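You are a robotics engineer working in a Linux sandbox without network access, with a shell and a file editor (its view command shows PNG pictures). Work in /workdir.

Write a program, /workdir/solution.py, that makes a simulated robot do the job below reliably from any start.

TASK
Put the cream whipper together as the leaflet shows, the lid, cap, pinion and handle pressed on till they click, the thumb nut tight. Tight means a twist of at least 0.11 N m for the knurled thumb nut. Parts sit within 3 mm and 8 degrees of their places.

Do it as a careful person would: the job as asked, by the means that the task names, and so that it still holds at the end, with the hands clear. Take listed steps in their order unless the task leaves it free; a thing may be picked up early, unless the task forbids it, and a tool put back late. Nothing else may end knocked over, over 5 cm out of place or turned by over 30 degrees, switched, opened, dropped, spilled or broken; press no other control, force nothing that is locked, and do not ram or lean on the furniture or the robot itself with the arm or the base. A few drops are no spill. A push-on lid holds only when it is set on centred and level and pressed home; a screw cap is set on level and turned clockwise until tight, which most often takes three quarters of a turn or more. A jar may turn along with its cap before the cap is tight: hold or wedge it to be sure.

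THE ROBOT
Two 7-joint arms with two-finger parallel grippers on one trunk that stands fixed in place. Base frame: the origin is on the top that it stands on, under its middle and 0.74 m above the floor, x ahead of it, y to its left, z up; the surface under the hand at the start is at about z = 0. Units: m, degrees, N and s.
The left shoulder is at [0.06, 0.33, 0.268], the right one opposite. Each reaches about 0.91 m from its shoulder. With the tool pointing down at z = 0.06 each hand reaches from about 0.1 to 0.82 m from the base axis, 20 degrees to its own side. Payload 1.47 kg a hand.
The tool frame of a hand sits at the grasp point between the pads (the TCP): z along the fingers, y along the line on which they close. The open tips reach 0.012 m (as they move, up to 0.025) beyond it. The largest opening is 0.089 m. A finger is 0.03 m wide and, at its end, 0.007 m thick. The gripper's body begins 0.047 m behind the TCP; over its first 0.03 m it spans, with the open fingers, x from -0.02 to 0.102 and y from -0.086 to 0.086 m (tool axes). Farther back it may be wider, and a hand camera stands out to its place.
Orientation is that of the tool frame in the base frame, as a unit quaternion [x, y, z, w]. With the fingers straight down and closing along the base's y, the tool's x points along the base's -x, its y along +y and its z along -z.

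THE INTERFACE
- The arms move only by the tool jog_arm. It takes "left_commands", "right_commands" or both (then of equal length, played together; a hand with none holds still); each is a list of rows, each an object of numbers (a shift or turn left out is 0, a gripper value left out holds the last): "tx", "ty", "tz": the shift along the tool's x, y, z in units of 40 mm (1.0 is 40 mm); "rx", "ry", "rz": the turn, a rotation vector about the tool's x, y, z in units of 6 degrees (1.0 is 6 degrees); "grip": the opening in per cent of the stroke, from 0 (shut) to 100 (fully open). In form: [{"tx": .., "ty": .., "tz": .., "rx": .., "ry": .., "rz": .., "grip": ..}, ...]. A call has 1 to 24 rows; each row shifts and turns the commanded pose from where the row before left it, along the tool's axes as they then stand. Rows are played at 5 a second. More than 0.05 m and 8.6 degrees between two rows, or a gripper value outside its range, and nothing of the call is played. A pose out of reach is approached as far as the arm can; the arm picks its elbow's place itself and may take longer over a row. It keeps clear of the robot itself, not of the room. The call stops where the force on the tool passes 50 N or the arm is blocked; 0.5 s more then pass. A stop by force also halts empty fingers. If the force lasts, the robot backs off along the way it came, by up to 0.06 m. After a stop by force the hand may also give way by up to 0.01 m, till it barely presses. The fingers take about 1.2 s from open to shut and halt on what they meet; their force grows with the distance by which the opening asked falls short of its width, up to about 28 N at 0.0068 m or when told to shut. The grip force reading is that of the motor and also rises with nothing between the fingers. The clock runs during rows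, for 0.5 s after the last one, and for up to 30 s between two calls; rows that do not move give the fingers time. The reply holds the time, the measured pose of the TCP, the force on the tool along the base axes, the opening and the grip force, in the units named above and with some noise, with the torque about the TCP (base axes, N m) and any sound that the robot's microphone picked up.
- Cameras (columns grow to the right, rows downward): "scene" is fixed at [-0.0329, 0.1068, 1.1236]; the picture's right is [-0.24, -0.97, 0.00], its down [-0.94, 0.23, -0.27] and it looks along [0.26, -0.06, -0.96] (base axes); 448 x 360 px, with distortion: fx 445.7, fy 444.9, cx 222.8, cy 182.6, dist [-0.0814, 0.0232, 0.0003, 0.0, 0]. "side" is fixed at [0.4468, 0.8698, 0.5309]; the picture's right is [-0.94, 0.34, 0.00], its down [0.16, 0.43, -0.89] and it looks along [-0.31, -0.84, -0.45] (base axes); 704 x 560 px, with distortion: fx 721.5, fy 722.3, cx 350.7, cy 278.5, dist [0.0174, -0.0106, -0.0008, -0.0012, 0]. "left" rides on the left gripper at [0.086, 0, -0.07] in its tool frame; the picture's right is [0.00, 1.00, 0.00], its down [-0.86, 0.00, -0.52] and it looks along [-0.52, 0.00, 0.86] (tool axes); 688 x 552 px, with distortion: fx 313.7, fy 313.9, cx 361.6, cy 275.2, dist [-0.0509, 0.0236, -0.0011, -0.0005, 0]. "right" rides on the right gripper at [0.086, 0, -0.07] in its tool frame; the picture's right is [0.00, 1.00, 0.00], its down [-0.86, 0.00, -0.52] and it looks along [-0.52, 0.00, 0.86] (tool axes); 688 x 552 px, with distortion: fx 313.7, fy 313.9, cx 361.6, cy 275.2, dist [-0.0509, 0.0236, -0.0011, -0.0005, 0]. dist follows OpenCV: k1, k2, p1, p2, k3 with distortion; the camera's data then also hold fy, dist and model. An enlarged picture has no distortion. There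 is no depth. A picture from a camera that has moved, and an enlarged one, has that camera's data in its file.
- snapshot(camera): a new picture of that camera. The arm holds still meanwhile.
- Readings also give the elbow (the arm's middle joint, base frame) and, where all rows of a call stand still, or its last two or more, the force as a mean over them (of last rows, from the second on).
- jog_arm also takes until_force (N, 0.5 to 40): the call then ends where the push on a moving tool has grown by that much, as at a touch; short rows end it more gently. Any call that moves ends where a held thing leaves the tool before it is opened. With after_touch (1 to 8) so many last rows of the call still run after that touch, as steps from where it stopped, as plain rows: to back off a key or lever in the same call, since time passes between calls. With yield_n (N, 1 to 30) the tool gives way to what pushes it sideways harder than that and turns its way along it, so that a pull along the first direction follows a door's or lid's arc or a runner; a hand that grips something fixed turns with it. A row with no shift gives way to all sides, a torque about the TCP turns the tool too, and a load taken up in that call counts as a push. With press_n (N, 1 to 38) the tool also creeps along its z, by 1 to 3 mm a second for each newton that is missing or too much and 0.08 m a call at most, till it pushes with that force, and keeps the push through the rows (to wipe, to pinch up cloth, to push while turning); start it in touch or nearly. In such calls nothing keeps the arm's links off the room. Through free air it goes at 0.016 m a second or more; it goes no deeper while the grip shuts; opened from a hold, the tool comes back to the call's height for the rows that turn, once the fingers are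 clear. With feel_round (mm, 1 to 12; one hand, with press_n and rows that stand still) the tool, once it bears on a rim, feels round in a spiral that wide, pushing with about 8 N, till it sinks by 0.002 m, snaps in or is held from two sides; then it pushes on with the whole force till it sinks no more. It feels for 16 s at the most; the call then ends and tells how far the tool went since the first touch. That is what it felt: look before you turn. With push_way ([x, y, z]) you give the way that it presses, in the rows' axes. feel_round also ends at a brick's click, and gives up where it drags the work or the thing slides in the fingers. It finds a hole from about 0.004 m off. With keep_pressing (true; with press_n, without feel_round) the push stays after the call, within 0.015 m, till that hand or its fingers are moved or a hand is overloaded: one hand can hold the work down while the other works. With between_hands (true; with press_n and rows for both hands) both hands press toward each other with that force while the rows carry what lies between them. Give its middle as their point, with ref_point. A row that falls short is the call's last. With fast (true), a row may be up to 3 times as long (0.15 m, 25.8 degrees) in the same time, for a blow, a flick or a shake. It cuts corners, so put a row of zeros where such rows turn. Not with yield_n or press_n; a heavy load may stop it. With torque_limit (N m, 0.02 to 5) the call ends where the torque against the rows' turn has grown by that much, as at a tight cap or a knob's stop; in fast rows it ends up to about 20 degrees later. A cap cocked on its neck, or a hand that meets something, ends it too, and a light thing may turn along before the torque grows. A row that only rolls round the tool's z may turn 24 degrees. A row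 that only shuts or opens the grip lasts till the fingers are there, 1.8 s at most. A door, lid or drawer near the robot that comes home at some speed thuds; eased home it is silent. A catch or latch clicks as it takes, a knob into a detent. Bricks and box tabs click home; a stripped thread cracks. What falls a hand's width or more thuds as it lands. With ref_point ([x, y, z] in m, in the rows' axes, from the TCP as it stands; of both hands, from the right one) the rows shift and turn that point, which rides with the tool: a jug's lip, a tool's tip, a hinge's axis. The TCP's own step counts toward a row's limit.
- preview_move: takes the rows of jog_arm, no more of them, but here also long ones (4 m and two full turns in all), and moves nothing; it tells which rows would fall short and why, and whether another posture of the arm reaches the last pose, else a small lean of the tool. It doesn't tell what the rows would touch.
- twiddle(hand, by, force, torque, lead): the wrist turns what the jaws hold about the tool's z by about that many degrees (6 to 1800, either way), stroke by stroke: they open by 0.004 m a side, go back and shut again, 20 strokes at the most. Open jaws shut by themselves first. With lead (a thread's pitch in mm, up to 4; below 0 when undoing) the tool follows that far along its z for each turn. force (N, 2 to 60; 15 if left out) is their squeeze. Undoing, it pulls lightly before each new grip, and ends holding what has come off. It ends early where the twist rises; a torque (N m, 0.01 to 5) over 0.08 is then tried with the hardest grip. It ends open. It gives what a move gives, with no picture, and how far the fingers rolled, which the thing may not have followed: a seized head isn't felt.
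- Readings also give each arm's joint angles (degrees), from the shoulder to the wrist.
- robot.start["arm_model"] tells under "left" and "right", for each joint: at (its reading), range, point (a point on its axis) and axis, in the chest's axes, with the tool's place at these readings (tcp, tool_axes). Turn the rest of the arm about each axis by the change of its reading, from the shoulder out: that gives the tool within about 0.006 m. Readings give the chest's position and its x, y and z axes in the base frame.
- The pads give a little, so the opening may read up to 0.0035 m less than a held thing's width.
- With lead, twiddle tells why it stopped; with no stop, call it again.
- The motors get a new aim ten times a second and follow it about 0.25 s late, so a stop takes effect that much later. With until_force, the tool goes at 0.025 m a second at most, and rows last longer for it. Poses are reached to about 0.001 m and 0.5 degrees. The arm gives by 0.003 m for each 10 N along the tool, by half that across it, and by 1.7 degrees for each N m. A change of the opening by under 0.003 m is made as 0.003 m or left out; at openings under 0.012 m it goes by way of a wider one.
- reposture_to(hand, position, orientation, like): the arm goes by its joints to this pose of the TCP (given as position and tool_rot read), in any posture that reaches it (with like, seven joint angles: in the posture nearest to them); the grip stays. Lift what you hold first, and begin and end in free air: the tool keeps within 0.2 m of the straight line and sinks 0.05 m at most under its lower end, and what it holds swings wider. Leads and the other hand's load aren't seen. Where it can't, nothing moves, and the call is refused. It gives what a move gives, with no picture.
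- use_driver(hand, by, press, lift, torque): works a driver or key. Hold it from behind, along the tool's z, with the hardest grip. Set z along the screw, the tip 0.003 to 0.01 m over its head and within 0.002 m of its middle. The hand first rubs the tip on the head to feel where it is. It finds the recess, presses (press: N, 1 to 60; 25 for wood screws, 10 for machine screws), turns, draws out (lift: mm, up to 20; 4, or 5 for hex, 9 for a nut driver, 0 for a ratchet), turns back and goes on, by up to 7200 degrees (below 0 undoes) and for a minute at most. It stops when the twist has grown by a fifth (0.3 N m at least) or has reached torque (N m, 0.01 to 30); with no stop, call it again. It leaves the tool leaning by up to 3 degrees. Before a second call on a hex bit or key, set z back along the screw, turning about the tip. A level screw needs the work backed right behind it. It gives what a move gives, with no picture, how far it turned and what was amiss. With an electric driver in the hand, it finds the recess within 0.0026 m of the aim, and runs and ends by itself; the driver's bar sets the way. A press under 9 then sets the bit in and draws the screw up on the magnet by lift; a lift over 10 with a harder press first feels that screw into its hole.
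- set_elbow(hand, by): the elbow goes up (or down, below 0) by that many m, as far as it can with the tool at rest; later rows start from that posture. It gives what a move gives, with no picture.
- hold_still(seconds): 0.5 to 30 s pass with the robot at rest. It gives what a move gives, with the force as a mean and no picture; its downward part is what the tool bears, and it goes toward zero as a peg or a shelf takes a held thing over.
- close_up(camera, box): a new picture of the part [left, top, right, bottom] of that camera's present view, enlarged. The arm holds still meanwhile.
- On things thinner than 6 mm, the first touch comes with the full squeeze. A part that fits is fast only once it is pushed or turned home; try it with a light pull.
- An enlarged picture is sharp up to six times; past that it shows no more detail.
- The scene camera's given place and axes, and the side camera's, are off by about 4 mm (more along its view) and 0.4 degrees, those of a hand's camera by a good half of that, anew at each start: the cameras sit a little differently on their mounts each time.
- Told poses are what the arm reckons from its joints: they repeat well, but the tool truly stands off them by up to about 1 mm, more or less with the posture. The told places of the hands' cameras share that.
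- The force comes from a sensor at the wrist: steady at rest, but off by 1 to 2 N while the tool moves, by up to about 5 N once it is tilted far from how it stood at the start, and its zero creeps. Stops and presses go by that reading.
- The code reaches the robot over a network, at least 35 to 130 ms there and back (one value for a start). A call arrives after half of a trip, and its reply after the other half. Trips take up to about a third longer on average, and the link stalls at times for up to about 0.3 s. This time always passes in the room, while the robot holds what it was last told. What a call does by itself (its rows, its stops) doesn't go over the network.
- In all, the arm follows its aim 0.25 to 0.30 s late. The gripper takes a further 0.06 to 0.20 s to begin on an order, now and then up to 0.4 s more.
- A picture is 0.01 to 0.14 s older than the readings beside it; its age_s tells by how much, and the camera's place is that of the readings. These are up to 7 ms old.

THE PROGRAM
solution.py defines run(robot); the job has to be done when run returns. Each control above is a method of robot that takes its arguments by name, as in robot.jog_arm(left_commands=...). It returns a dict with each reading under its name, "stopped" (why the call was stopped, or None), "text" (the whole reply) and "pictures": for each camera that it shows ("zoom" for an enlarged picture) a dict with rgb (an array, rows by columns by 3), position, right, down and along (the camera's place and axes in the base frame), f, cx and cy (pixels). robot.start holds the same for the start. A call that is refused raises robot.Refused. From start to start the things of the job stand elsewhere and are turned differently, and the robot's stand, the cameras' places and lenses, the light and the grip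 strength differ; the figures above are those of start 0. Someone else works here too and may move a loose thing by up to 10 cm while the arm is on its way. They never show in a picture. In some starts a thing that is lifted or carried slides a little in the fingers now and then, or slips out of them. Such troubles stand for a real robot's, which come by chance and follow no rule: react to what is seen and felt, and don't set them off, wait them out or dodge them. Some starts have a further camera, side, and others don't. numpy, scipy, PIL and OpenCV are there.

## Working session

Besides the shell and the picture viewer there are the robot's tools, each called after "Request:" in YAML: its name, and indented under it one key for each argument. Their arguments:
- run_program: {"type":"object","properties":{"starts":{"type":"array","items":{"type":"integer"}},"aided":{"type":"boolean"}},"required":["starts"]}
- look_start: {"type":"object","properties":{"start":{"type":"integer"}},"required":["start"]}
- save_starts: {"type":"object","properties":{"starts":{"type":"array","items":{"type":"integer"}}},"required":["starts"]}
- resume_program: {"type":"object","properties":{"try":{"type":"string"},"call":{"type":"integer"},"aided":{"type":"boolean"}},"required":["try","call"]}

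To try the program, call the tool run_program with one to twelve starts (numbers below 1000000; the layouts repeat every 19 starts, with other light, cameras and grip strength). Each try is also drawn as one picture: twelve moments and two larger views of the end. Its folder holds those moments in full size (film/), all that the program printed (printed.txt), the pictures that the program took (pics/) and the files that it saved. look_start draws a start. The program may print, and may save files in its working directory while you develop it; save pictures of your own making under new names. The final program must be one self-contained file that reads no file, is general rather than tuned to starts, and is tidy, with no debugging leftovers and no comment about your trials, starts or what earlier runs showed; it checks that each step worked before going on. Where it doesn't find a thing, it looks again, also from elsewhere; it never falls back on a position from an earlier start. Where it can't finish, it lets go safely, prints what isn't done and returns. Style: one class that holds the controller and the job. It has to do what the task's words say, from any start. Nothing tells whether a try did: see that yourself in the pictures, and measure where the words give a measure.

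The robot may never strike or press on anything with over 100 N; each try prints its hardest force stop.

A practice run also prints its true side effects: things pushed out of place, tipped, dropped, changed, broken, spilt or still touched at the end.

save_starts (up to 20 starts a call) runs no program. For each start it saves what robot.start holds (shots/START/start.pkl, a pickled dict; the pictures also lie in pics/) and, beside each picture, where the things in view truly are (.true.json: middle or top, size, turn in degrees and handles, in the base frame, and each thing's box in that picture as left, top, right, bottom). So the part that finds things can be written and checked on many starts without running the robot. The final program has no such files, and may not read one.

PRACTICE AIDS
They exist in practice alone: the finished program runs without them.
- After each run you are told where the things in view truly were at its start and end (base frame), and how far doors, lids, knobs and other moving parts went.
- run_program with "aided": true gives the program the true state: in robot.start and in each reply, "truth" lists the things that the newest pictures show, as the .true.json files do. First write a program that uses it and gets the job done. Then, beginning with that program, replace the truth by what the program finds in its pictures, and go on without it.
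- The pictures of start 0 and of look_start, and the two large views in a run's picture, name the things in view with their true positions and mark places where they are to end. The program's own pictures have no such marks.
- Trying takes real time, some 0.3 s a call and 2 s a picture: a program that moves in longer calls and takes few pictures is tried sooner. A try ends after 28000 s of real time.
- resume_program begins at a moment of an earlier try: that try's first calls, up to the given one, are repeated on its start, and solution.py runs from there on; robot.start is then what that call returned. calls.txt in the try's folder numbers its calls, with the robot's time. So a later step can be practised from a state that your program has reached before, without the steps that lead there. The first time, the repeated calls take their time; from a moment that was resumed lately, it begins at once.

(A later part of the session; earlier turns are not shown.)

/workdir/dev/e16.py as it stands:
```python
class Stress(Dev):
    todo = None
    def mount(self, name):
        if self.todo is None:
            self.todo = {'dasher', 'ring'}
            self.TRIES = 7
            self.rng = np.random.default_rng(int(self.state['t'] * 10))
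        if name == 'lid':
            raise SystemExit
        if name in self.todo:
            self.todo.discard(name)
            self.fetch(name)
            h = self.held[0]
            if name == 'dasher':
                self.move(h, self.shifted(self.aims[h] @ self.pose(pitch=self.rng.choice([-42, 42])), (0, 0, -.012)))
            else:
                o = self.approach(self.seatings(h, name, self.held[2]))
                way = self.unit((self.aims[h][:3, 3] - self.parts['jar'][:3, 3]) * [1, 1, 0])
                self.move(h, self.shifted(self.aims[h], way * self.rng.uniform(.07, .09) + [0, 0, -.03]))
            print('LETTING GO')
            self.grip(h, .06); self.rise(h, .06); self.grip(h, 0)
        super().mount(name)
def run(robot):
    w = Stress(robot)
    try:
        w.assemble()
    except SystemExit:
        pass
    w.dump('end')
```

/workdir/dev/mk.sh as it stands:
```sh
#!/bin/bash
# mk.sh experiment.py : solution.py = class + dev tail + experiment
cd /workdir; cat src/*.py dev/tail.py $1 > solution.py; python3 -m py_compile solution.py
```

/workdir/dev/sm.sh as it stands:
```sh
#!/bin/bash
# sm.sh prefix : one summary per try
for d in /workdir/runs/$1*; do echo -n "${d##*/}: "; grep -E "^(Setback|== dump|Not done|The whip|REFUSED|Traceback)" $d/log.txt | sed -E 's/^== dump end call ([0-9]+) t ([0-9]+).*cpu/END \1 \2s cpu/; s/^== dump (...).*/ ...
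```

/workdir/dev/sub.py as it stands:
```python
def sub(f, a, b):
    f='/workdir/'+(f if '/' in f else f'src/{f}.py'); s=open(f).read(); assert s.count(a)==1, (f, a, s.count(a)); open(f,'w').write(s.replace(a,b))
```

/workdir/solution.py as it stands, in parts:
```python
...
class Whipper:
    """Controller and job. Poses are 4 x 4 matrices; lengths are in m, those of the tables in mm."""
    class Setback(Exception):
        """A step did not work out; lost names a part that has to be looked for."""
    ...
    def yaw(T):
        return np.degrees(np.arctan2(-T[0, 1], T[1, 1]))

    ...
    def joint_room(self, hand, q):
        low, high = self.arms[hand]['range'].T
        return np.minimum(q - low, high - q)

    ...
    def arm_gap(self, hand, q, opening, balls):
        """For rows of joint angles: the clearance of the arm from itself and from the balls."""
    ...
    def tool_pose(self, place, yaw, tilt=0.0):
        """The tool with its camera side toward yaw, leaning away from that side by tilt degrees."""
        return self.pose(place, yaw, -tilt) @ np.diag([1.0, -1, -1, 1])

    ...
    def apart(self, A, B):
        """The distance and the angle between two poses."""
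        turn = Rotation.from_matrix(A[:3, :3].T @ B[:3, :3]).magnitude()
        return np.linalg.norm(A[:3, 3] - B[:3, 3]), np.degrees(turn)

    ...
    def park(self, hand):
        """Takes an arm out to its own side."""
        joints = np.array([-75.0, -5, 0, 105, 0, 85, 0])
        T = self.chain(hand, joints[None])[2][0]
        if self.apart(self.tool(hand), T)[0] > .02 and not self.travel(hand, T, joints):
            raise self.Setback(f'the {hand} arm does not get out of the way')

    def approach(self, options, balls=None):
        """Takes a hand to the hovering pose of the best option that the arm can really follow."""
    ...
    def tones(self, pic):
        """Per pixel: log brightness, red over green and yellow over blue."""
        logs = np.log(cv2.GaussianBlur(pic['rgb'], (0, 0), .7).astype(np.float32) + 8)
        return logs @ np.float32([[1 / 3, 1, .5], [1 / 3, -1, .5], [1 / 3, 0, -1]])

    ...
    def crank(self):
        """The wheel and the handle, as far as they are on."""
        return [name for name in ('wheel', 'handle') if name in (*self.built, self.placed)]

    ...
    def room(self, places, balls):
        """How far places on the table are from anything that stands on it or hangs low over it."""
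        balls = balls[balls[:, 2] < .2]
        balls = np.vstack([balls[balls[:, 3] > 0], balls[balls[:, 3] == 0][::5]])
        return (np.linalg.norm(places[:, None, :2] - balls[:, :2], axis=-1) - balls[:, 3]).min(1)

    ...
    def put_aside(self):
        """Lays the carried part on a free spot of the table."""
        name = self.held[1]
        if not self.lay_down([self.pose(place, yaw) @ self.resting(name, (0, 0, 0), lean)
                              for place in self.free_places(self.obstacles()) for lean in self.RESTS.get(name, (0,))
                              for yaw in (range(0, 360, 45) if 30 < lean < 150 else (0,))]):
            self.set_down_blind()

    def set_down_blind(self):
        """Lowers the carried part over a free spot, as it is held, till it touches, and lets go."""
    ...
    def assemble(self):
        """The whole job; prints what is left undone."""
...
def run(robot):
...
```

```bash
cd /workdir; cat src/h_handle.py src/i_job.py
```

```text
    # ------------------------------------------------------------------ handling the parts

    def failure(self, what, lost=None, times=1):
        """A setback that counts against the present grasp."""
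        self.failures += [self.grasp] * times
        return self.Setback(what, lost)

    def pick(self, name, way):
        """Takes a part off the table and lifts it a little."""
        hand, balls = way['hand'], self.obstacles([name])
        self.grasp = hand, way['hold']['own']
        o = self.approach(self.takes(hand, name, self.parts[name], way['hold']), balls)
        if not o:
            raise self.failure(f'the {hand} hand does not get to the {name}', times=2)
        if not self.measure(hand, name):
            raise self.failure(f'the {name} is not where it was', name)
        T = self.parts[name] @ np.linalg.inv(o['own'])
        if abs(self.lean(T) - self.lean(o['tool'])) > 15 or self.hand_gap(T, o['opening'], balls) < 0:
            raise self.failure(f'the {name} needs another grasp')
        self.move(hand, self.shifted(T, o['back'] * .7))
        if not self.move(hand, T, step=.004, until_force=6) and self.apart(self.tool(hand), T)[0] > .002:
            self.tell(hand, 'met')  # DEV
            raise self.failure(f'the fingers do not get round the {name}', name)
        off = np.linalg.inv(self.tool(hand)) @ T
        self.grip(hand, 0)
        self.tell(hand, f'gripped {name} off {off[:3, 3] * 1000} tilt {180 - self.lean(T):.0f}')  # DEV
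        if not -.004 < self.opening(hand) - self.width(name) < .002:
            raise self.failure(f'the fingers missed the {name}', name)
        del self.parts[name]
        self.held = hand, name, self.shifted(o['own'], off[:3, 3] * [1, 0, 1])
        self.move(hand, self.shifted(self.aims[hand], (0, 0, .006)), step=.004)
        self.move(hand, self.shifted(T, o['back'] * .6 + [0, 0, .01]), step=.01)
        self.check_load()

    def check_load(self):
        if not self.measure_load():
            raise self.failure(f'the {self.held[1]} lies badly in the fingers', self.held[1])

    def rise(self, hand, by, step=.035):
        self.move(hand, self.shifted(self.aims[hand], (0, 0, by)), step)

    def withdraw(self, hand):
        """Takes a hand up and off whatever it touches."""
        self.rise(hand, .02, .006)
        self.aims[hand] = self.tool(hand)
        self.rise(hand, .04)

    def let_go(self):
        hand, name, _ = self.held
        self.parts[name], self.held = self.where(name), None
        self.grip(hand, self.width(name) + .009)
        self.withdraw(hand)

    def lower(self, hand, T, force):
        """Comes down to a little under T, or till it bears; gives the height above T."""
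        self.move(hand, self.shifted(T, (0, 0, -.002)), step=.0025, until_force=force)
        return self.tool(hand)[2, 3] - T[2, 3]

    def push(self, hand, force, rows=7, way=(0, 0, -1), **options):
        """Presses down with a force; gives how far the tool sank."""
        before = self.tool(hand)
        self.jog(hand, [{}] * rows, press_n=force, push_way=(way @ before[:3, :3]).tolist(), **options)
        self.aims[hand] = self.tool(hand)
        return before[2, 3] - self.tool(hand)[2, 3]

    def lay_down(self, poses):
        """Leaves the carried part resting at about one of the poses; tells whether the hand got there."""
        hand, name, own = self.held
        o = self.approach([o for P in poses for o in self.layings(hand, name, own, P)])
        if not o:
            return False
        gap = .01 if self.measure_load() else .035
        T = self.shifted(o['goal'], (0, 0, o['short'])) @ np.linalg.inv(self.held[2])
        self.move(hand, self.shifted(T, (0, 0, gap)), step=.01)
        self.lower(hand, T, 3)
        self.tell(hand, f'laid {name} short {o["short"]:.4f} lean {self.lean(o["goal"]):.0f} tilt {180 - self.lean(T):.0f}')  # DEV
        self.let_go()
        P = o['rest']
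        self.parts[name] = P if self.lean(P) > 30 else self.pose(P[:3, 3], self.yaw(o['goal']))
        return True

    def nudge(self, name):
        """Pushes a loose part with the shut fingers toward a place where it can be taken."""
        T, balls = self.parts[name], self.obstacles([name])
        points = self.put(T, self.skins[name])
        middle = points.mean(0) * [1, 1, 0]
        outward = self.roomier(self.pose(middle))[:3, 3] - middle
        options = []
        for bearing in range(0, 360, 20):
            ahead, aside = self.pose(yaw=bearing)[:3, :2].T
            if any(self.load_gap(name, self.shifted(T, k * ahead), balls) < 0 for k in (.02, .04, .07)):
                continue
            gain = (40 * min(self.room((middle + .07 * ahead)[None], balls)[0], .12) + 15 * ahead @ outward
                    + 4 * self.can_take(name, self.shifted(T, .06 * ahead), balls))
            stances = [*itertools.product((90, -90), (0, -20, 25, 45), [.014]), (0, 0, .022), (180, 0, .022),
                       (0, -20, .028), (180, 25, .03)]
            for (side, tilt, gap), shift in itertools.product(stances, (0, .008, -.008)):
                tip = (middle + (((points - middle) @ ahead).min() - gap) * ahead + shift * aside
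                       + [0, 0, .004 + .0155 * np.sin(np.radians(abs(tilt)))])
                tool = self.tool_pose(tip, bearing + side, tilt) @ self.pose((0, 0, -self.tip(0)))
                if all(self.hand_gap(self.shifted(tool, k * ahead), 0, balls) > .001 for k in (.04, .07)):
                    options += [dict(hand=hand, tool=tool, opening=0, back=np.array([0, 0, .05]), ahead=ahead,
                                     cost=abs(tilt) / 40 + 50 * abs(shift) - gain) for hand in self.HANDS]
        o = self.approach(options)
        if o and self.move(o['hand'], o['tool'], step=.004, until_force=4):
            self.move(o['hand'], self.shifted(o['tool'], .07 * o['ahead']), step=.004, until_force=4)

    def fetch(self, name):
        """Gets a part into a hand so that it can go to its seat, laying it down on the way if need be."""
        for _ in range(4):
            way, P = self.plan(name, self.failures)
            if not way:
                self.cramped += 1
                if self.cramped > 1:
                    self.nudge(name)
                raise self.Setback(f'there is no room to take the {name}', name)
            self.pick(name, way)
            if P is None:
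                return
            if not self.lay_down([P]):
                raise self.failure(f'the {way["hand"]} hand does not get to a place for the {name}', name)
        raise self.Setback(f'the {name} does not get into a useful grasp')

    # ------------------------------------------------------------------ putting a part in its place

    def line_up(self):
        """Brings the carried part just over its pin; gives the pose that it will have on its seat."""
        hand, name, _ = self.held
        for _ in range(3):
            o = self.approach(self.seatings(hand, name, self.held[2]))
            if not o:
                as_planned = abs(self.held[2][2, 3] - self.grasp[1][2, 3]) < .003
                raise self.failure(f'the {hand} hand does not get the {name} to its place', name, 1 + as_planned)
            self.check_load()
            self.check_whipper(hand)

            def over(gap):
                goal = self.seat(name) @ self.pose(yaw=o['turn'])
                return self.shifted(goal, (0, 0, self.slide(name) + gap)) @ np.linalg.inv(self.held[2])

            way, angle = self.apart(over(o['short'] - self.slide(name)), o['tool'])
            if way < .008 and angle < 7 and self.move(hand, over(.014), step=.005, until_force=6):
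                self.check_load()
                if name != 'wheel':
                    self.measure_pin(hand, name)
                self.move(hand, over(.0035), step=.004)
                self.miss(name, self.seat(name), 'lined up')  # DEV
                return self.seat(name) @ self.pose(yaw=o['turn'])
        raise self.failure(f'the {name} does not come into line with its place', name)

    def slide_on(self):
        """Sets the carried part on its pin or neck, as far as it goes under a light push."""
        hand, name, _ = self.held
        goal = self.line_up()
        T = self.shifted(goal, (0, 0, self.THREAD * (name == 'nut'))) @ np.linalg.inv(self.held[2])
        left, feel = self.lower(hand, T, 5), self.misses > 0
        self.miss(name, goal, 'touch')  # DEV
        if name == 'ring':
            return goal
        for _ in range(8):
            if left < .0025:
                break
            sunk = self.push(hand, 7, 10, yield_n=1.5)
            self.miss(name, goal, 'pushed')  # DEV
            if sunk < .0005 and left > .004 and feel:
                sunk, feel = self.push(hand, 9, feel_round=2.5), False
                self.miss(name, goal, 'felt')  # DEV
            left = self.tool(hand)[2, 3] - T[2, 3]
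            if sunk < .0005:
                break
        if left > .004:
            self.misses += 1
            raise self.Setback(f'the {name} does not go on', name if self.misses % 3 == 0 else None)
        return goal

    def press(self, name, top, yaws, opening):
        """Presses the fingertips on a place: lightly or, on a part that is to click, ever harder."""
        above = self.slide(name) + .004
        o = self.approach([dict(hand=hand, tool=self.tool_pose(top + [0, 0, self.tip(opening) + .003], yaw),
                                opening=opening, back=np.array([0, 0, above + .015]), cost=2 * (hand != self.active))
                           for hand in self.HANDS for yaw in yaws], self.obstacles([name]))
        if not o:
            return
        hand, T = o['hand'], self.shifted(o['tool'], (0, 0, -.003))
        self.move(hand, self.shifted(T, (0, 0, above)), step=.01)
        self.lower(hand, T, 3)
        for force in (8, 14, 20, 26, 32, 38) if name in self.CLICKS else (8, 12):
            if not self.fast and self.tool(hand)[2, 3] > T[2, 3] - .004:
                self.push(hand, force, yield_n=2)
                self.tell(hand, f'pressed {force} left {(self.tool(hand)[2, 3] - T[2, 3]) * 1000:.1f} side {(self.tool(hand) - T)[:2, 3] * 1000}')  # DEV
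        self.withdraw(hand)

    def press_home(self, name):
        """Presses a part onto its seat: the ring all round, the others at their middle."""
        seat = self.seat(name)
        if name == 'ring':
            for bearing in (0, 120, 240):
                self.press(name, self.put(self.pose(seat[:3, 3], bearing), [.057, 0, self.height(name)]),
                           (bearing - 90, bearing + 90), 0)
        else:
            level, opening = np.array(self.SHOULDERS[name]) / 1000 if name in self.SHOULDERS else (self.height(name), 0)
            self.press(name, self.put(seat, [0, 0, level]), range(0, 360, 20), opening)

    def on_nut(self, yaw):
        """The tool's pose with the pads beside the nut's knurl and their tips clear of the crank pin."""
        return self.tool_pose(self.put(self.seat('nut'), [0, 0, .0098 + self.tip(self.width('nut'))]), yaw)

    def screw_down(self, hand):
        """Runs the nut, which lies between the fingers, down its stud till it is tight. Every few
        strokes the tool is set back on the stud's axis."""
        for _ in range(10):
            reply = self.call('twiddle', hand=hand, by=500, lead=self.PITCH, torque=self.TWIST, force=20)
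            self.aims[hand] = self.tool(hand)
            self.tell(hand, f'twiddled {(self.tool(hand)[:3, 3] - self.seat("nut")[:3, 3]) * 1000} tilt {180 - self.lean(self.tool(hand)):.1f}')  # DEV
            if reply['stopped']:
                break
            self.measure_whipper(hand)
            self.move(hand, self.on_nut(self.yaw(self.tool(hand)) + 180), step=.003)
        self.fast = 'twist' in (reply['stopped'] or '')
        self.withdraw(hand)

    def tighten(self):
        """Goes back to the nut on its stud and screws it down."""
        o = self.approach([dict(hand=hand, tool=self.on_nut(yaw), opening=self.width('nut') + .014,
                                back=np.array([0, 0, .05]), cost=0)
                           for hand in self.HANDS for yaw in range(0, 360, 20)], self.obstacles(['nut']))
        if o and self.move(o['hand'], o['tool'], step=.004, until_force=6):
            self.screw_down(o['hand'])

    def check_whipper(self, hand):
        if not self.measure_whipper(hand):
            raise self.Setback('the jar is not where it was', 'jar')

    def set_crank(self):
        """Turns the wheel, by closing the fingers on its pin or handle, till that points outward."""
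        level, width = (.038, .021) if len(self.crank()) > 1 else (.012, .007)
        for _ in range(7):
            off = self.yaw(np.linalg.inv(self.seat('wheel')) @ self.parts['wheel'])
            print('  crank off', off)  # DEV
            if abs(off) < 4:
                return
            goal = self.parts['wheel'] @ self.pose(yaw=-np.clip(off, -30, 30))
            place = self.put(goal, [.029, 0, level + self.tip(width)])
            o = self.approach([dict(hand=hand, tool=self.tool_pose(place, self.yaw(goal) + side + turn), cost=abs(turn) / 20,
                                    opening=width + .038, back=np.array([0, 0, .05]))
                               for hand in self.HANDS for side in (0, 180) for turn in (0, 20, -20)])
            if not o:
                break
            if self.move(o['hand'], o['tool'], step=.004, until_force=4):
                self.grip(o['hand'], width)
                self.grip(o['hand'], width + .014)
            self.withdraw(o['hand'])
            self.check_whipper(o['hand'])
        print('The crank does not point outward.')

    def height_on_pin(self, name):
        """Measures the whipper and the part that was put on it. Gives how high that stands over its
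        seat, without bound if it isn't upright on its pin."""
        hand = self.active
        self.check_whipper(hand)
        goal = self.parts[name]
        pic = self.close_up(hand, [(name, goal)], .012)
        searches = [(.003, (0,), (0, 1)), (.009, (0,), (0, 2))] + [(0, range(0, 90, 5), (0, 1))] * (name == 'dasher')
        T, share = self.fit(pic, [(name, goal)], [1, 1, 2, 2, 2, 5 * (name in self.PERIODS)], searches)
        self.note('seated', pic, [(name, T)], share)  # DEV
        print('  seated off', (T - goal)[:3, 3] * 1000, 'yaw', self.yaw(np.linalg.inv(self.seat(name)) @ T))  # DEV
        off = (T - goal)[:3, 3]
        if share < .52 or np.hypot(*off[:2]) > .0027 or self.lean(T) > (7 if self.fast else 4):
            return np.inf
        if name == 'dasher':
            self.parts[name] = self.pose(goal[:3, 3], self.yaw(T))
        return abs(off[2])

    # ------------------------------------------------------------------ the job

    def look_at(self, place, yaw, height=.34):
        """Points a hand's camera down at a place; gives that hand, or None if none gets there."""
        options = []
        for hand, off in itertools.product(self.held[:1] if self.held else self.HANDS, range(-45, 46, 15)):
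            T = self.pose((*place[:2], 0), yaw + off) @ self.tool_pose((-.08, 0, height), 0, 28)
            options.append(dict(hand=hand, tool=T, opening=self.STROKE, back=np.zeros(3),
                                cost=abs(off) / 30 + (hand != self.active)))
        return (self.approach(options) or {}).get('hand')

    def survey(self):
        """Finds the leaflet, the parts and what else stands on the table."""
        pics = [self.prepared(camera, pic) for camera, pic in self.robot.start['pictures'].items()]
        self.find_leaflet(pics)
        for i, (*place, yaw) in enumerate(self.VIEWS):
            if i > 3 and all(name in self.parts for name in ('jar', *self.STEPS)):
                break
            hand = self.look_at(place, yaw)
            if hand:
                pics.append(self.snapshot(hand))
                if not self.leaflets:
                    self.find_leaflet(pics)
                self.scan(hand, pics[-1])
        if 'jar' not in self.parts:
            raise self.Setback('the jar is not found')
        self.built = ['jar']

    def find(self, name):
        """Looks for a loose part, round the place where it was last and then all over the table."""
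        last = self.parts.pop(name, None)
        self.scores.pop(name, None)
        views = [] if last is None else [(*last[:2, 3], yaw, last[:3, 3]) for yaw in (0, 120, -120)]
        for *place, yaw, near in views[:1] + [(*v, None) for v in self.VIEWS[:4]] + views[1:] + [(*v, None) for v in self.VIEWS[4:]]:
            hand = self.look_at(place, yaw)
            if hand:
                self.scan(hand, self.snapshot(hand), near)
            if name in self.parts:
                return
        raise self.Setback(f'the {name} is not found')

    def find_on_pin(self, name):
        """Looks whether a part that was lost over its seat has stayed there."""
        self.placed, last = None, self.parts.get(name)
        if last is None or self.STEPS[name][0] not in self.built:
            return False
        place = self.seat(name)[:3, 3]
        if np.hypot(*(last[:2, 3] - place[:2])) < .02 and self.look_at(place, 0, .28):
            self.parts[name], self.placed = self.pose(place, self.yaw(last)), name
            if np.isinf(self.height_on_pin(name)):
                self.placed = None
        return bool(self.placed)

    def find_whipper(self):
        """Looks for the jar, with all that is on it, round the place where it was."""
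        for yaw in (0, 120, -120, 60, 180, -60):
            hand = self.look_at(self.parts['jar'][:3, 3], yaw, .38)
            if hand and self.measure_whipper(hand, .11) and self.measure_whipper(hand):
                return
        raise self.Setback('the jar is not found', 'jar')

    def put_aside(self):
        """Lays the carried part on a free spot of the table."""
        name = self.held[1]
        if not self.lay_down([self.pose(place, yaw) @ self.resting(name, (0, 0, 0), lean)
                              for place in self.free_places(self.obstacles()) for lean in self.RESTS.get(name, (0,))
                              for yaw in (range(0, 360, 45) if 30 < lean < 150 else (0,))]):
            self.set_down_blind()

    def set_down_blind(self):
        """Lowers the carried part over a free spot, as it is held, till it touches, and lets go."""
        hand = self.held[0]
        way = self.free_places(self.obstacles())[0] - self.aims[hand][:3, 3]
        self.rise(hand, max(self.travel_height() + way[2], 0))
        self.move(hand, self.shifted(self.aims[hand], way * [1, 1, 0]))
        self.move(hand, self.shifted(self.aims[hand], (0, 0, -self.aims[hand][2, 3])), step=.005, until_force=4)
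        self.let_go()

    def recover(self, setback):
        """Gets the hand clear after a setback, and finds what was lost."""
        hand, lost = self.active, getattr(setback, 'lost', None)
        if hand and self.tool(hand)[2, 3] < self.travel_height():
            if not self.held and self.state[hand + '_finger_force'] > 3:
                self.grip(hand, min(self.opening(hand) + .012, self.STROKE))
            self.withdraw(hand)
        if lost == 'jar':
            self.find_whipper()
        elif self.held and lost:
            self.put_aside()
        elif lost and not self.find_on_pin(lost):
            self.find(lost)

    def persist(self, step, *arguments):
        """Does a step, again and again if need be, setting things right after each setback."""
        setback = None
        for _ in range(self.TRIES):
            try:
                if setback:
                    self.recover(setback)
                return step(*arguments)
            except (self.Setback, self.robot.Refused) as caught:
                setback = caught
                print(f'Setback: {setback}.')
        raise setback

    def set_on(self, name):
        """Takes a part from wherever it is to its pin or neck, and leaves it there."""
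        if not self.held:
            self.find_leaflet([self.snapshot('scene')])
            if name not in self.parts:
                self.find(name)
            self.fetch(name)
        hand, self.fast = self.active, False
        goal = self.slide_on()
        if name == 'nut':
            self.held = None
            self.parts[name], self.placed = goal, name
            self.screw_down(hand)
        else:
            self.let_go()
            self.parts[name], self.placed = goal, name

    def mount(self, name):
        """Does one step of the leaflet and checks it."""
        if self.placed != name:
            self.set_on(name)
        to_fasten = name in (*self.CLICKS, 'nut')
        for again in range(3):
            if to_fasten and not self.fast or again and not to_fasten:
                self.tighten() if name == 'nut' else self.press_home(name)
            elif again:
                self.look_at(self.parts[name][:3, 3], 120 * again, .26)
            seated = self.height_on_pin(name) < (.005 if self.fast else .0025)
            if seated and (self.fast or not to_fasten):
                if name in ('wheel', 'handle'):
                    self.set_crank()
                self.built.append(name)
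                self.placed, self.fast, self.failures, self.misses, self.cramped = None, False, [], 0, 0
                return
        raise self.Setback(f'the {name} is not fast') if seated else self.Setback(f'the {name} is not in its place', name)

    def assemble(self):
        """The whole job; prints what is left undone."""
        try:
            self.persist(self.survey)
            for hand in (self.active, self.other(self.active)):
                self.persist(self.calibrate, hand)
            for name in self.STEPS:
                self.dump(name)  # DEV
                self.persist(self.mount, name)
        except (self.Setback, self.robot.Refused):
            print('Giving up.')
        with contextlib.suppress(self.Setback, self.robot.Refused):
            if self.held:
                self.put_aside()
        with contextlib.suppress(self.Setback, self.robot.Refused):
            if self.held:
                self.set_down_blind()
        with contextlib.suppress(self.Setback, self.robot.Refused):
            self.park(self.active or 'left')
        undone = [name for name in self.STEPS if name not in self.built]
        print(f'Not done: {", ".join(undone)}.' if undone else 'The whipper is put together.')
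```

```bash
cd /workdir; cp -r src dev/src_035; dev/mk.sh dev/e16.py; echo ok; cat dev/tail.py
```

```text
ok


import json, time
np.set_printoptions(precision=2, suppress=True, linewidth=200)
class Dev(Whipper):
    count = 0
    def keep(self, pic, tag='', **extra):
        self.count += 1
        name = 'k%03d_%s' % (self.count, tag)
        cv2.imwrite(name + '.png', pic['rgb'][..., ::-1])
        d = {k: v for k, v in {**pic, **extra}.items() if k != 'rgb' and isinstance(k, str)}
        json.dump(d, open(name + '.json', 'w'), default=lambda v: v.tolist())
        return name
    def from_truth(self):
        for t in self.robot.start['truth']:
            n = t['name'].split()[-1]
            if n in self.TURNED:
                self.parts[n] = self.pose([*t['centre'][:2], 0], t['yaw'])
                if t['tilt'] > 20:
                    self.parts[n] = self.pose(t['centre'], t['yaw'], t['tilt']) @ self.pose([0, 0, -self.height(n) / 2])
            elif n == 'leaflet':
                u, v = np.meshgrid(np.linspace(-.21, .21, 22), np.linspace(0, 1, 17))
                P = self.put(self.pose([*t['centre'][:2], 0], t['yaw']), np.c_[u.ravel(), (v.ravel() - .5) * .193, v.ravel() * .265])
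                self.scenery['leaflet'] = np.c_[P, np.full(len(P), .014)]
    def note(self, tag, pic, things, share, colour=None):
        n, T = things[0]
        name = self.keep(pic, tag + '_' + n, things=things, share=share, others=self.in_view([n for n, _ in things]))
        line = f'{name} s{100 * share:.0f} at {T[:3, 3] * 1000} lean {self.lean(T):.1f} yaw {self.yaw(T):.1f}'
        if tag == 'load':
            a, b = self.held[2], np.linalg.inv(pic['tool']) @ T
            line += f' own {b[:3, 3] * 1000} change {(b[:3, 3] - a[:3, 3]) * 1000} rot {np.degrees(Rotation.from_matrix(b[:3, :3] @ a[:3, :3].T).as_rotvec())}'
        for t in self.state.get('truth', []):
            if t['name'].split()[-1] == n and tag != 'identify':
                line += f' ERR {(self.middle(n, T) - t["centre"]) * 1000} tilt {t["tilt"]}'
        print(line)
    def tell(self, hand, tag=''):
        s = self.state
        print(' ', tag, hand[0], 't', s['t'], 'F', s[hand + '_wrist_force'], 'M', s[hand + '_ft_torque'], 'w', s[hand + '_grip_width'])
    def miss(self, name, goal, tag):
        hand = self.held[0]
        self.tell(hand, f'{tag} {name} miss {(self.where(name)[:3, 3] - goal[:3, 3]) * 1000} aim-off {(self.tool(hand) - self.aims[hand])[:3, 3] * 1000} tilt {180 - self.lean(self.tool(hand)):.0f}')
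    calls = 0
    def call(self, control, **arguments):
        self.calls += 1
        try:
            reply = super().call(control, **arguments)
        except self.robot.Refused as e:
            print('REFUSED', self.calls, control, np.round(self.state[arguments.get('hand', 'left') + '_joint angles']), {k: np.round(v, 3) if k in ('position', 'like', 'orientation') else v for k, v in arguments.items() if 'commands' not in k}, e)
            raise
        except self.Setback:
            print('   SLIP', self.calls, control, self.state['t'], 'at', self.tool(self.active)[:3, 3] * 1000, self.state.get('heard'))
            raise
        if control == 'reposture_to':
            q = np.array(reply[arguments['hand'] + '_joint angles'])
            if np.abs(q - arguments['like']).max() > 25 or q[5] < 0: print('   POSTURE', self.calls, arguments['hand'], q.round(), np.round(arguments['like']))
        seen = self.__dict__.setdefault('seen', {})
        for t in reply.get('truth') or []:
            n, c = t['name'].split()[-1], np.array(t['centre'])
            if n in seen and n != 'paddle' and np.linalg.norm(seen[n] - c) > .004 and n not in (self.placed, *(self.held or ())[1:2], *self.built[1:]):
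                print('   TRUTH', n, seen[n] * 1000, '->', c * 1000, 'tilt', t['tilt'], 'call', self.calls)
            seen[n] = c
        extra = [l for l in reply['text'].split('\n') if l and not l.startswith(('head pan', 'left_', 'right_', 'chest', 't:', 'left joints', 'right joints'))]
        extra = [l.split('; the commanded pose now')[0].replace('the force on the tool changed by as much as was asked', 'touch') for l in extra]
        if control == 'preview_move': extra = [l[:200] for l in extra if 'short' in l]
        if control not in ('snapshot', 'close_up') and (reply.get('stopped') or extra): print('   >', self.calls, control, self.state['t'], extra)
        return reply
    def dump(self, tag):
        import pickle
        pickle.dump({k: v for k, v in self.__dict__.items() if k not in ('robot', 'state', 'cells', 'skins')}, open(f'state_{tag}.pkl', 'wb'))
        print('== dump', tag, 'call', self.calls, 't', self.state['t'], 'cpu', round(time.process_time()))
def resumed(robot, path):
    import pickle
    w = Dev.__new__(Dev); w.__dict__.update(pickle.load(open('/workdir/runs/' + path + '.pkl', 'rb')))
    w.robot, w.state = robot, dict(robot.start)
    w.failures = []
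    if 'leaflets' not in w.__dict__: w.leaflets = [w.leaflet]
    w.skins = {name: w.skin(name) for name in w.TURNED}
    w.cells = np.stack(np.meshgrid(np.arange(-.1, .75, w.CELL), np.arange(-.64, .68, w.CELL), [0]), -1)[:, :, 0]
    return w
import sys
sys.stdout = open('log.txt', 'w', buffering=1)
```

Request:
run_program:
  starts: [79,82]
  aided: true

```text
start 79: the program ran to its end; ended at 450 s after 307 calls; force stops 0; side effects: none; picture: runs/036_start79/film.png
truly, at the start (base frame, m): whipper jar middle [0.205, 0.067, 0.055], turned -144.0 degrees; wooden dasher middle [0.38, 0.193, 0.062], turned -57.0 degrees; rubber sealing ring middle [0.464, 0.404, 0.004], turned -83.0 degrees; black spacer middle [0.275, -0.053, 0.005], turned -165.0 degrees; crank wheel middle [0.483, -0.37, 0.012], turned 14.0 degrees; whipper lid middle [0.321, -0.21, 0.028], turned -6.0 degrees; strainer cap middle [0.338, -0.399, 0.009], turned 8.0 degrees; brass pinion middle [0.4, 0.017, 0.01], turned 72.0 degrees; knurled thumb nut middle [0.47, -0.056, 0.008], turned -47.0 degrees; crank handle middle [0.198, 0.238, 0.009], turned 117.0 degrees; whipper leaflet middle [0.663, -0.037, 0.133], turned -84.0 degrees; cream pancheon middle [0.682, -0.46, 0.04], turned -90.0 degrees
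truly, at the end (base frame, m): whipper jar middle [0.205, 0.067, 0.055], turned -144.0 degrees; wooden dasher middle [0.206, 0.067, 0.071], turned -40.0 degrees; rubber sealing ring middle [0.206, 0.066, 0.098], turned -178.0 degrees; black spacer middle [0.275, -0.053, 0.005], turned -165.0 degrees; crank wheel middle [0.483, -0.37, 0.012], turned 14.0 degrees; whipper lid middle [0.321, -0.21, 0.028], turned -6.0 degrees; strainer cap middle [0.338, -0.399, 0.009], turned 8.0 degrees; brass pinion middle [0.4, 0.017, 0.01], turned 72.0 degrees; knurled thumb nut middle [0.47, -0.056, 0.008], turned -47.0 degrees; crank handle middle [0.198, 0.238, 0.009], turned 117.0 degrees; whipper leaflet middle [0.663, -0.037, 0.133], turned -84.0 degrees

start 82: the program ran to its end; ended at 334 s after 234 calls; force stops 0; side effects: none; picture: runs/036_start82/film.png
truly, at the start (base frame, m): whipper jar middle [0.363, -0.069, 0.055], turned -165.0 degrees; wooden dasher middle [0.35, 0.146, 0.062], turned -98.0 degrees; rubber sealing ring middle [0.209, 0.47, 0.004], turned -44.0 degrees; black spacer middle [0.259, 0.196, 0.005], turned 165.0 degrees; crank wheel middle [0.223, -0.409, 0.012], turned 125.0 degrees; whipper lid middle [0.181, -0.011, 0.028], turned 162.0 degrees; strainer cap middle [0.222, -0.279, 0.009], turned -55.0 degrees; brass pinion middle [0.481, 0.351, 0.01], turned -159.0 degrees; knurled thumb nut middle [0.241, -0.164, 0.008], turned 168.0 degrees; crank handle middle [0.159, 0.114, 0.009], turned -168.0 degrees; whipper leaflet middle [0.58, -0.042, 0.133], turned -84.0 degrees
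truly, at the end (base frame, m): whipper jar middle [0.363, -0.069, 0.055], turned -165.0 degrees; wooden dasher middle [0.363, -0.069, 0.071], turned -90.0 degrees; rubber sealing ring middle [0.363, -0.069, 0.098], turned -69.0 degrees; black spacer middle [0.259, 0.196, 0.005], turned 165.0 degrees; crank wheel middle [0.223, -0.409, 0.012], turned 125.0 degrees; whipper lid middle [0.181, -0.011, 0.028], turned 162.0 degrees; strainer cap middle [0.222, -0.279, 0.009], turned -55.0 degrees; brass pinion middle [0.481, 0.351, 0.01], turned -159.0 degrees; knurled thumb nut middle [0.241, -0.164, 0.008], turned 168.0 degrees; crank handle middle [0.159, 0.114, 0.009], turned -168.0 degrees; whipper leaflet middle [0.58, -0.042, 0.133], turned -84.0 degrees
```

```bash
cd /workdir; . dev/env; cat dev/sub.py; cat > dev/final.sh <<'EOF'
#!/bin/bash
# final.sh : the tidy solution.py
cd /workdir
{ cat src/*.py | grep -v '# DEV$'; printf '\n\ndef run(robot):\n    Whipper(robot).assemble()\n'; } > solution.py
python3 -m py_compile solution.py
EOF
chmod +x dev/final.sh; dev/final.sh; wc solution.py; python3 -m pyflakes solution.py 2>&1 | head; awk 'length > 120 {print FILENAME": "FNR": "length}' solution.py | wc -l; awk 'length > 120 {print FNR": "$0}' solution.py; grep -n "DEV\|print(" solution.py; dev/sm.sh 036; grep -c leant runs/036*/log.txt
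```

```text
def sub(f, a, b):
    f='/workdir/'+(f if '/' in f else f'src/{f}.py'); s=open(f).read(); assert s.count(a)==1, (f, a, s.count(a)); open(f,'w').write(s.replace(a,b))
 1786 12087 97604 solution.py
python3.13: No module named pyflakes
8
146:         self.cells = np.stack(np.meshgrid(np.arange(-.1, .75, self.CELL), np.arange(-.64, .68, self.CELL), [0]), -1)[:, :, 0]
738:             if not reached[0] or self.joint_room(hand, q).min() < 2 or self.arm_gap(hand, q, self.opening(hand), balls)[0] < 0:
1170:         for name in sorted(self.parts.keys() & {'lid', 'ring'}, key=lambda n: abs(np.linalg.norm(self.parts[n][:2, 3] - base) - .35)):
1217:         grid = np.stack(np.meshgrid(np.arange(-.016, .0161, .001), [0], np.arange(-.016, .0161, .0005)), -1).reshape(-1, 3)
1258:         gaps += [np.linalg.norm(self.parts[name][:2, 3] - crank[:2]) + .04 for name in self.parts.keys() & {'nut', 'handle'}]
1594:             o = self.approach([dict(hand=hand, tool=self.tool_pose(place, self.yaw(goal) + side + turn), cost=abs(turn) / 20,
1655:         for *place, yaw, near in views[:1] + [(*v, None) for v in self.VIEWS[:4]] + views[1:] + [(*v, None) for v in self.VIEWS[4:]]:
1761:         raise self.Setback(f'the {name} is not fast') if seated else self.Setback(f'the {name} is not in its place', name)
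1604:        print('The crank does not point outward.')
1724:                print(f'Setback: {setback}.')
1772:            print('Giving up.')
1782:        print(f'Not done: {", ".join(undone)}.' if undone else 'The whipper is put together.')
036_start79: das !dasher has slipped out of the fingers. !dasher is not where it was. rin 3x!ring has slipped out of the fingers. lid END 307 448s cpu 104 
036_start82: das !dasher has slipped out of the fingers. !dasher is not where it was. rin !ring has slipped out of the fingers. lid END 234 333s cpu 75 
runs/036_start79/log.txt:0
runs/036_start82/log.txt:0
```

```bash
cd /workdir; . dev/env; cat > /tmp/ed1.py <<'EOF'
import sys; sys.path.insert(0, '/workdir/dev')
from sub import sub
sub('a_init', """        self.cells = np.stack(np.meshgrid(np.arange(-.1, .75, self.CELL), np.arange(-.64, .68, self.CELL), [0]), -1)[:, :, 0]
""", """        grid = np.meshgrid(np.arange(-.1, .75, self.CELL), np.arange(-.64, .68, self.CELL), [0])
        self.cells = np.stack(grid, -1)[:, :, 0]
""")
sub('e_move', """            if not reached[0] or self.joint_room(hand, q).min() < 2 or self.arm_gap(hand, q, self.opening(hand), balls)[0] < 0:
""", """            if (not reached[0] or self.joint_room(hand, q).min() < 2
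                    or self.arm_gap(hand, q, self.opening(hand), balls)[0] < 0):
""")
sub('f_look', """        for name in sorted(self.parts.keys() & {'lid', 'ring'}, key=lambda n: abs(np.linalg.norm(self.parts[n][:2, 3] - base) - .35)):
""", """        for name in sorted(self.parts.keys() & {'lid', 'ring'},
                           key=lambda n: abs(np.linalg.norm(self.parts[n][:2, 3] - base) - .35)):
""")
sub('g_grasp', """        grid = np.stack(np.meshgrid(np.arange(-.016, .0161, .001), [0], np.arange(-.016, .0161, .0005)), -1).reshape(-1, 3)
""", """        grid = np.meshgrid(np.arange(-.016, .0161, .001), [0], np.arange(-.016, .0161, .0005))
        grid = np.stack(grid, -1).reshape(-1, 3)
""")
sub('g_grasp', """        gaps += [np.linalg.norm(self.parts[name][:2, 3] - crank[:2]) + .04 for name in self.parts.keys() & {'nut', 'handle'}]
""", """        gaps += [np.linalg.norm(self.parts[name][:2, 3] - crank[:2]) + .04
                 for name in self.parts.keys() & {'nut', 'handle'}]
""")
sub('h_handle', """            o = self.approach([dict(hand=hand, tool=self.tool_pose(place, self.yaw(goal) + side + turn), cost=abs(turn) / 20,
                                    opening=width + .038, back=np.array([0, 0, .05]))
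""", """            o = self.approach([dict(hand=hand, tool=self.tool_pose(place, self.yaw(goal) + side + turn),
                                    opening=width + .038, back=np.array([0, 0, .05]), cost=abs(turn) / 20)
""")
sub('i_job', """        views = [] if last is None else [(*last[:2, 3], yaw, last[:3, 3]) for yaw in (0, 120, -120)]
        for *place, yaw, near in views[:1] + [(*v, None) for v in self.VIEWS[:4]] + views[1:] + [(*v, None) for v in self.VIEWS[4:]]:
""", """        close = [] if last is None else [(*last[:2, 3], yaw, last[:3, 3]) for yaw in (0, 120, -120)]
        wide = [(*view, None) for view in self.VIEWS]
        for *place, yaw, near in close[:1] + wide[:4] + close[1:] + wide[4:]:
""")
sub('i_job', """        raise self.Setback(f'the {name} is not fast') if seated else self.Setback(f'the {name} is not in its place', name)
""", """        if seated:
            raise self.Setback(f'the {name} is not fast')
        raise self.Setback(f'the {name} is not in its place', name)
""")
sub('i_job', """        except (self.Setback, self.robot.Refused):
            print('Giving up.')
        with contextlib.suppress(self.Setback, self.robot.Refused):
            if self.held:
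                self.put_aside()
        with contextlib.suppress(self.Setback, self.robot.Refused):
            if self.held:
                self.set_down_blind()
        with contextlib.suppress(self.Setback, self.robot.Refused):
            self.park(self.active or 'left')
""", """        except Exception as trouble:
            print(f'Giving up: {trouble}.')
        for way_to_let_go in (self.put_aside, self.set_down_blind):
            with contextlib.suppress(Exception):
                if self.held:
                    way_to_let_go()
        with contextlib.suppress(Exception):
            self.park(self.active or 'left')
""")
EOF
python3 /tmp/ed1.py; dev/final.sh
cat > dev/lint.py <<'EOF'
import ast, sys
src = open('/workdir/solution.py').read(); tree = ast.parse(src)
cls = [n for n in tree.body if isinstance(n, ast.ClassDef)][0]
attrs = [n.attr for n in ast.walk(tree) if isinstance(n, ast.Attribute) and isinstance(n.ctx, ast.Load)]
for f in cls.body:
    if isinstance(f, ast.FunctionDef):
        st = {n.id for n in ast.walk(f) if isinstance(n, ast.Name) and isinstance(n.ctx, ast.Store)} | {a.arg for a in f.args.args}
        ld = {n.id for n in ast.walk(f) if isinstance(n, ast.Name) and isinstance(n.ctx, ast.Load)}
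        if st - ld - {'_'}: print('unused in', f.name, st - ld - {'_'})
        if f.name not in attrs and f.name != '__init__': print('unused method', f.name)
    if isinstance(f, ast.Assign) and f.targets[0].id not in attrs: print('unused const', f.targets[0].id)
stored = {n.attr for n in ast.walk(tree) if isinstance(n, ast.Attribute) and isinstance(n.ctx, ast.Store)}
print('stored never read', stored - set(attrs))
defined = stored | {f.name for f in cls.body if isinstance(f, (ast.FunctionDef, ast.ClassDef))} | {f.targets[0].id for f in cls.body if isinstance(f, ast.Assign)}
print('undefined', {n.attr for n in ast.walk(tree) if isinstance(n, ast.Attribute) and isinstance(n.value, ast.Name) and n.value.id == 'self'} - defined)
names = {n.id for n in ast.walk(tree) if isinstance(n, ast.Name)}
for n in tree.body:
    if isinstance(n, (ast.Import, ast.ImportFrom)):
        for a in n.names:
            if (a.asname or a.name) not in names: print('unused import', a.name)
print('long', [i + 1 for i, l in enumerate(src.split('\n')) if len(l) > 120])
EOF
python3 dev/lint.py
```

```text
unused in apart {'self'}
unused in tones {'self'}
unused in room {'self'}
stored never read {'lost'}
undefined set()
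long []
```

```bash
cd /workdir; . dev/env; cat > /tmp/ed2.py <<'EOF'
import sys; sys.path.insert(0, '/workdir/dev')
from sub import sub
sub('e_move', "    def apart(self, A, B):", "    @staticmethod\n    def apart(A, B):")
sub('f_find', "    def tones(self, pic):", "    @staticmethod\n    def tones(pic):")
sub('g_grasp', "    def room(self, places, balls):", "    @staticmethod\n    def room(places, balls):")
EOF
python3 /tmp/ed2.py; dev/final.sh; python3 dev/lint.py; ls runs/031_start87 | grep -v "^k[0-9]" | head -30; tail -3 runs/031_start87/calls.txt | cut -c1-300; cat runs/031_start87/printed.txt | head -5; md5sum solution.py
```

```text
stored never read {'lost'}
undefined set()
long []
calls.txt
film
film.png
log.txt
pics
printed.txt
solution.py
state_cap.pkl
state_dasher.pkl
state_end.pkl
state_handle.pkl
state_lid.pkl
state_nut.pkl
state_pinion.pkl
state_ring.pkl
state_spacer.pkl
state_wheel.pkl
560 938.7 s reposture_to
561 941.1 s reposture_to
562 942.9 s reposture_to
6f8fc969f58a847d7e48473ccfa006d1  solution.py
```

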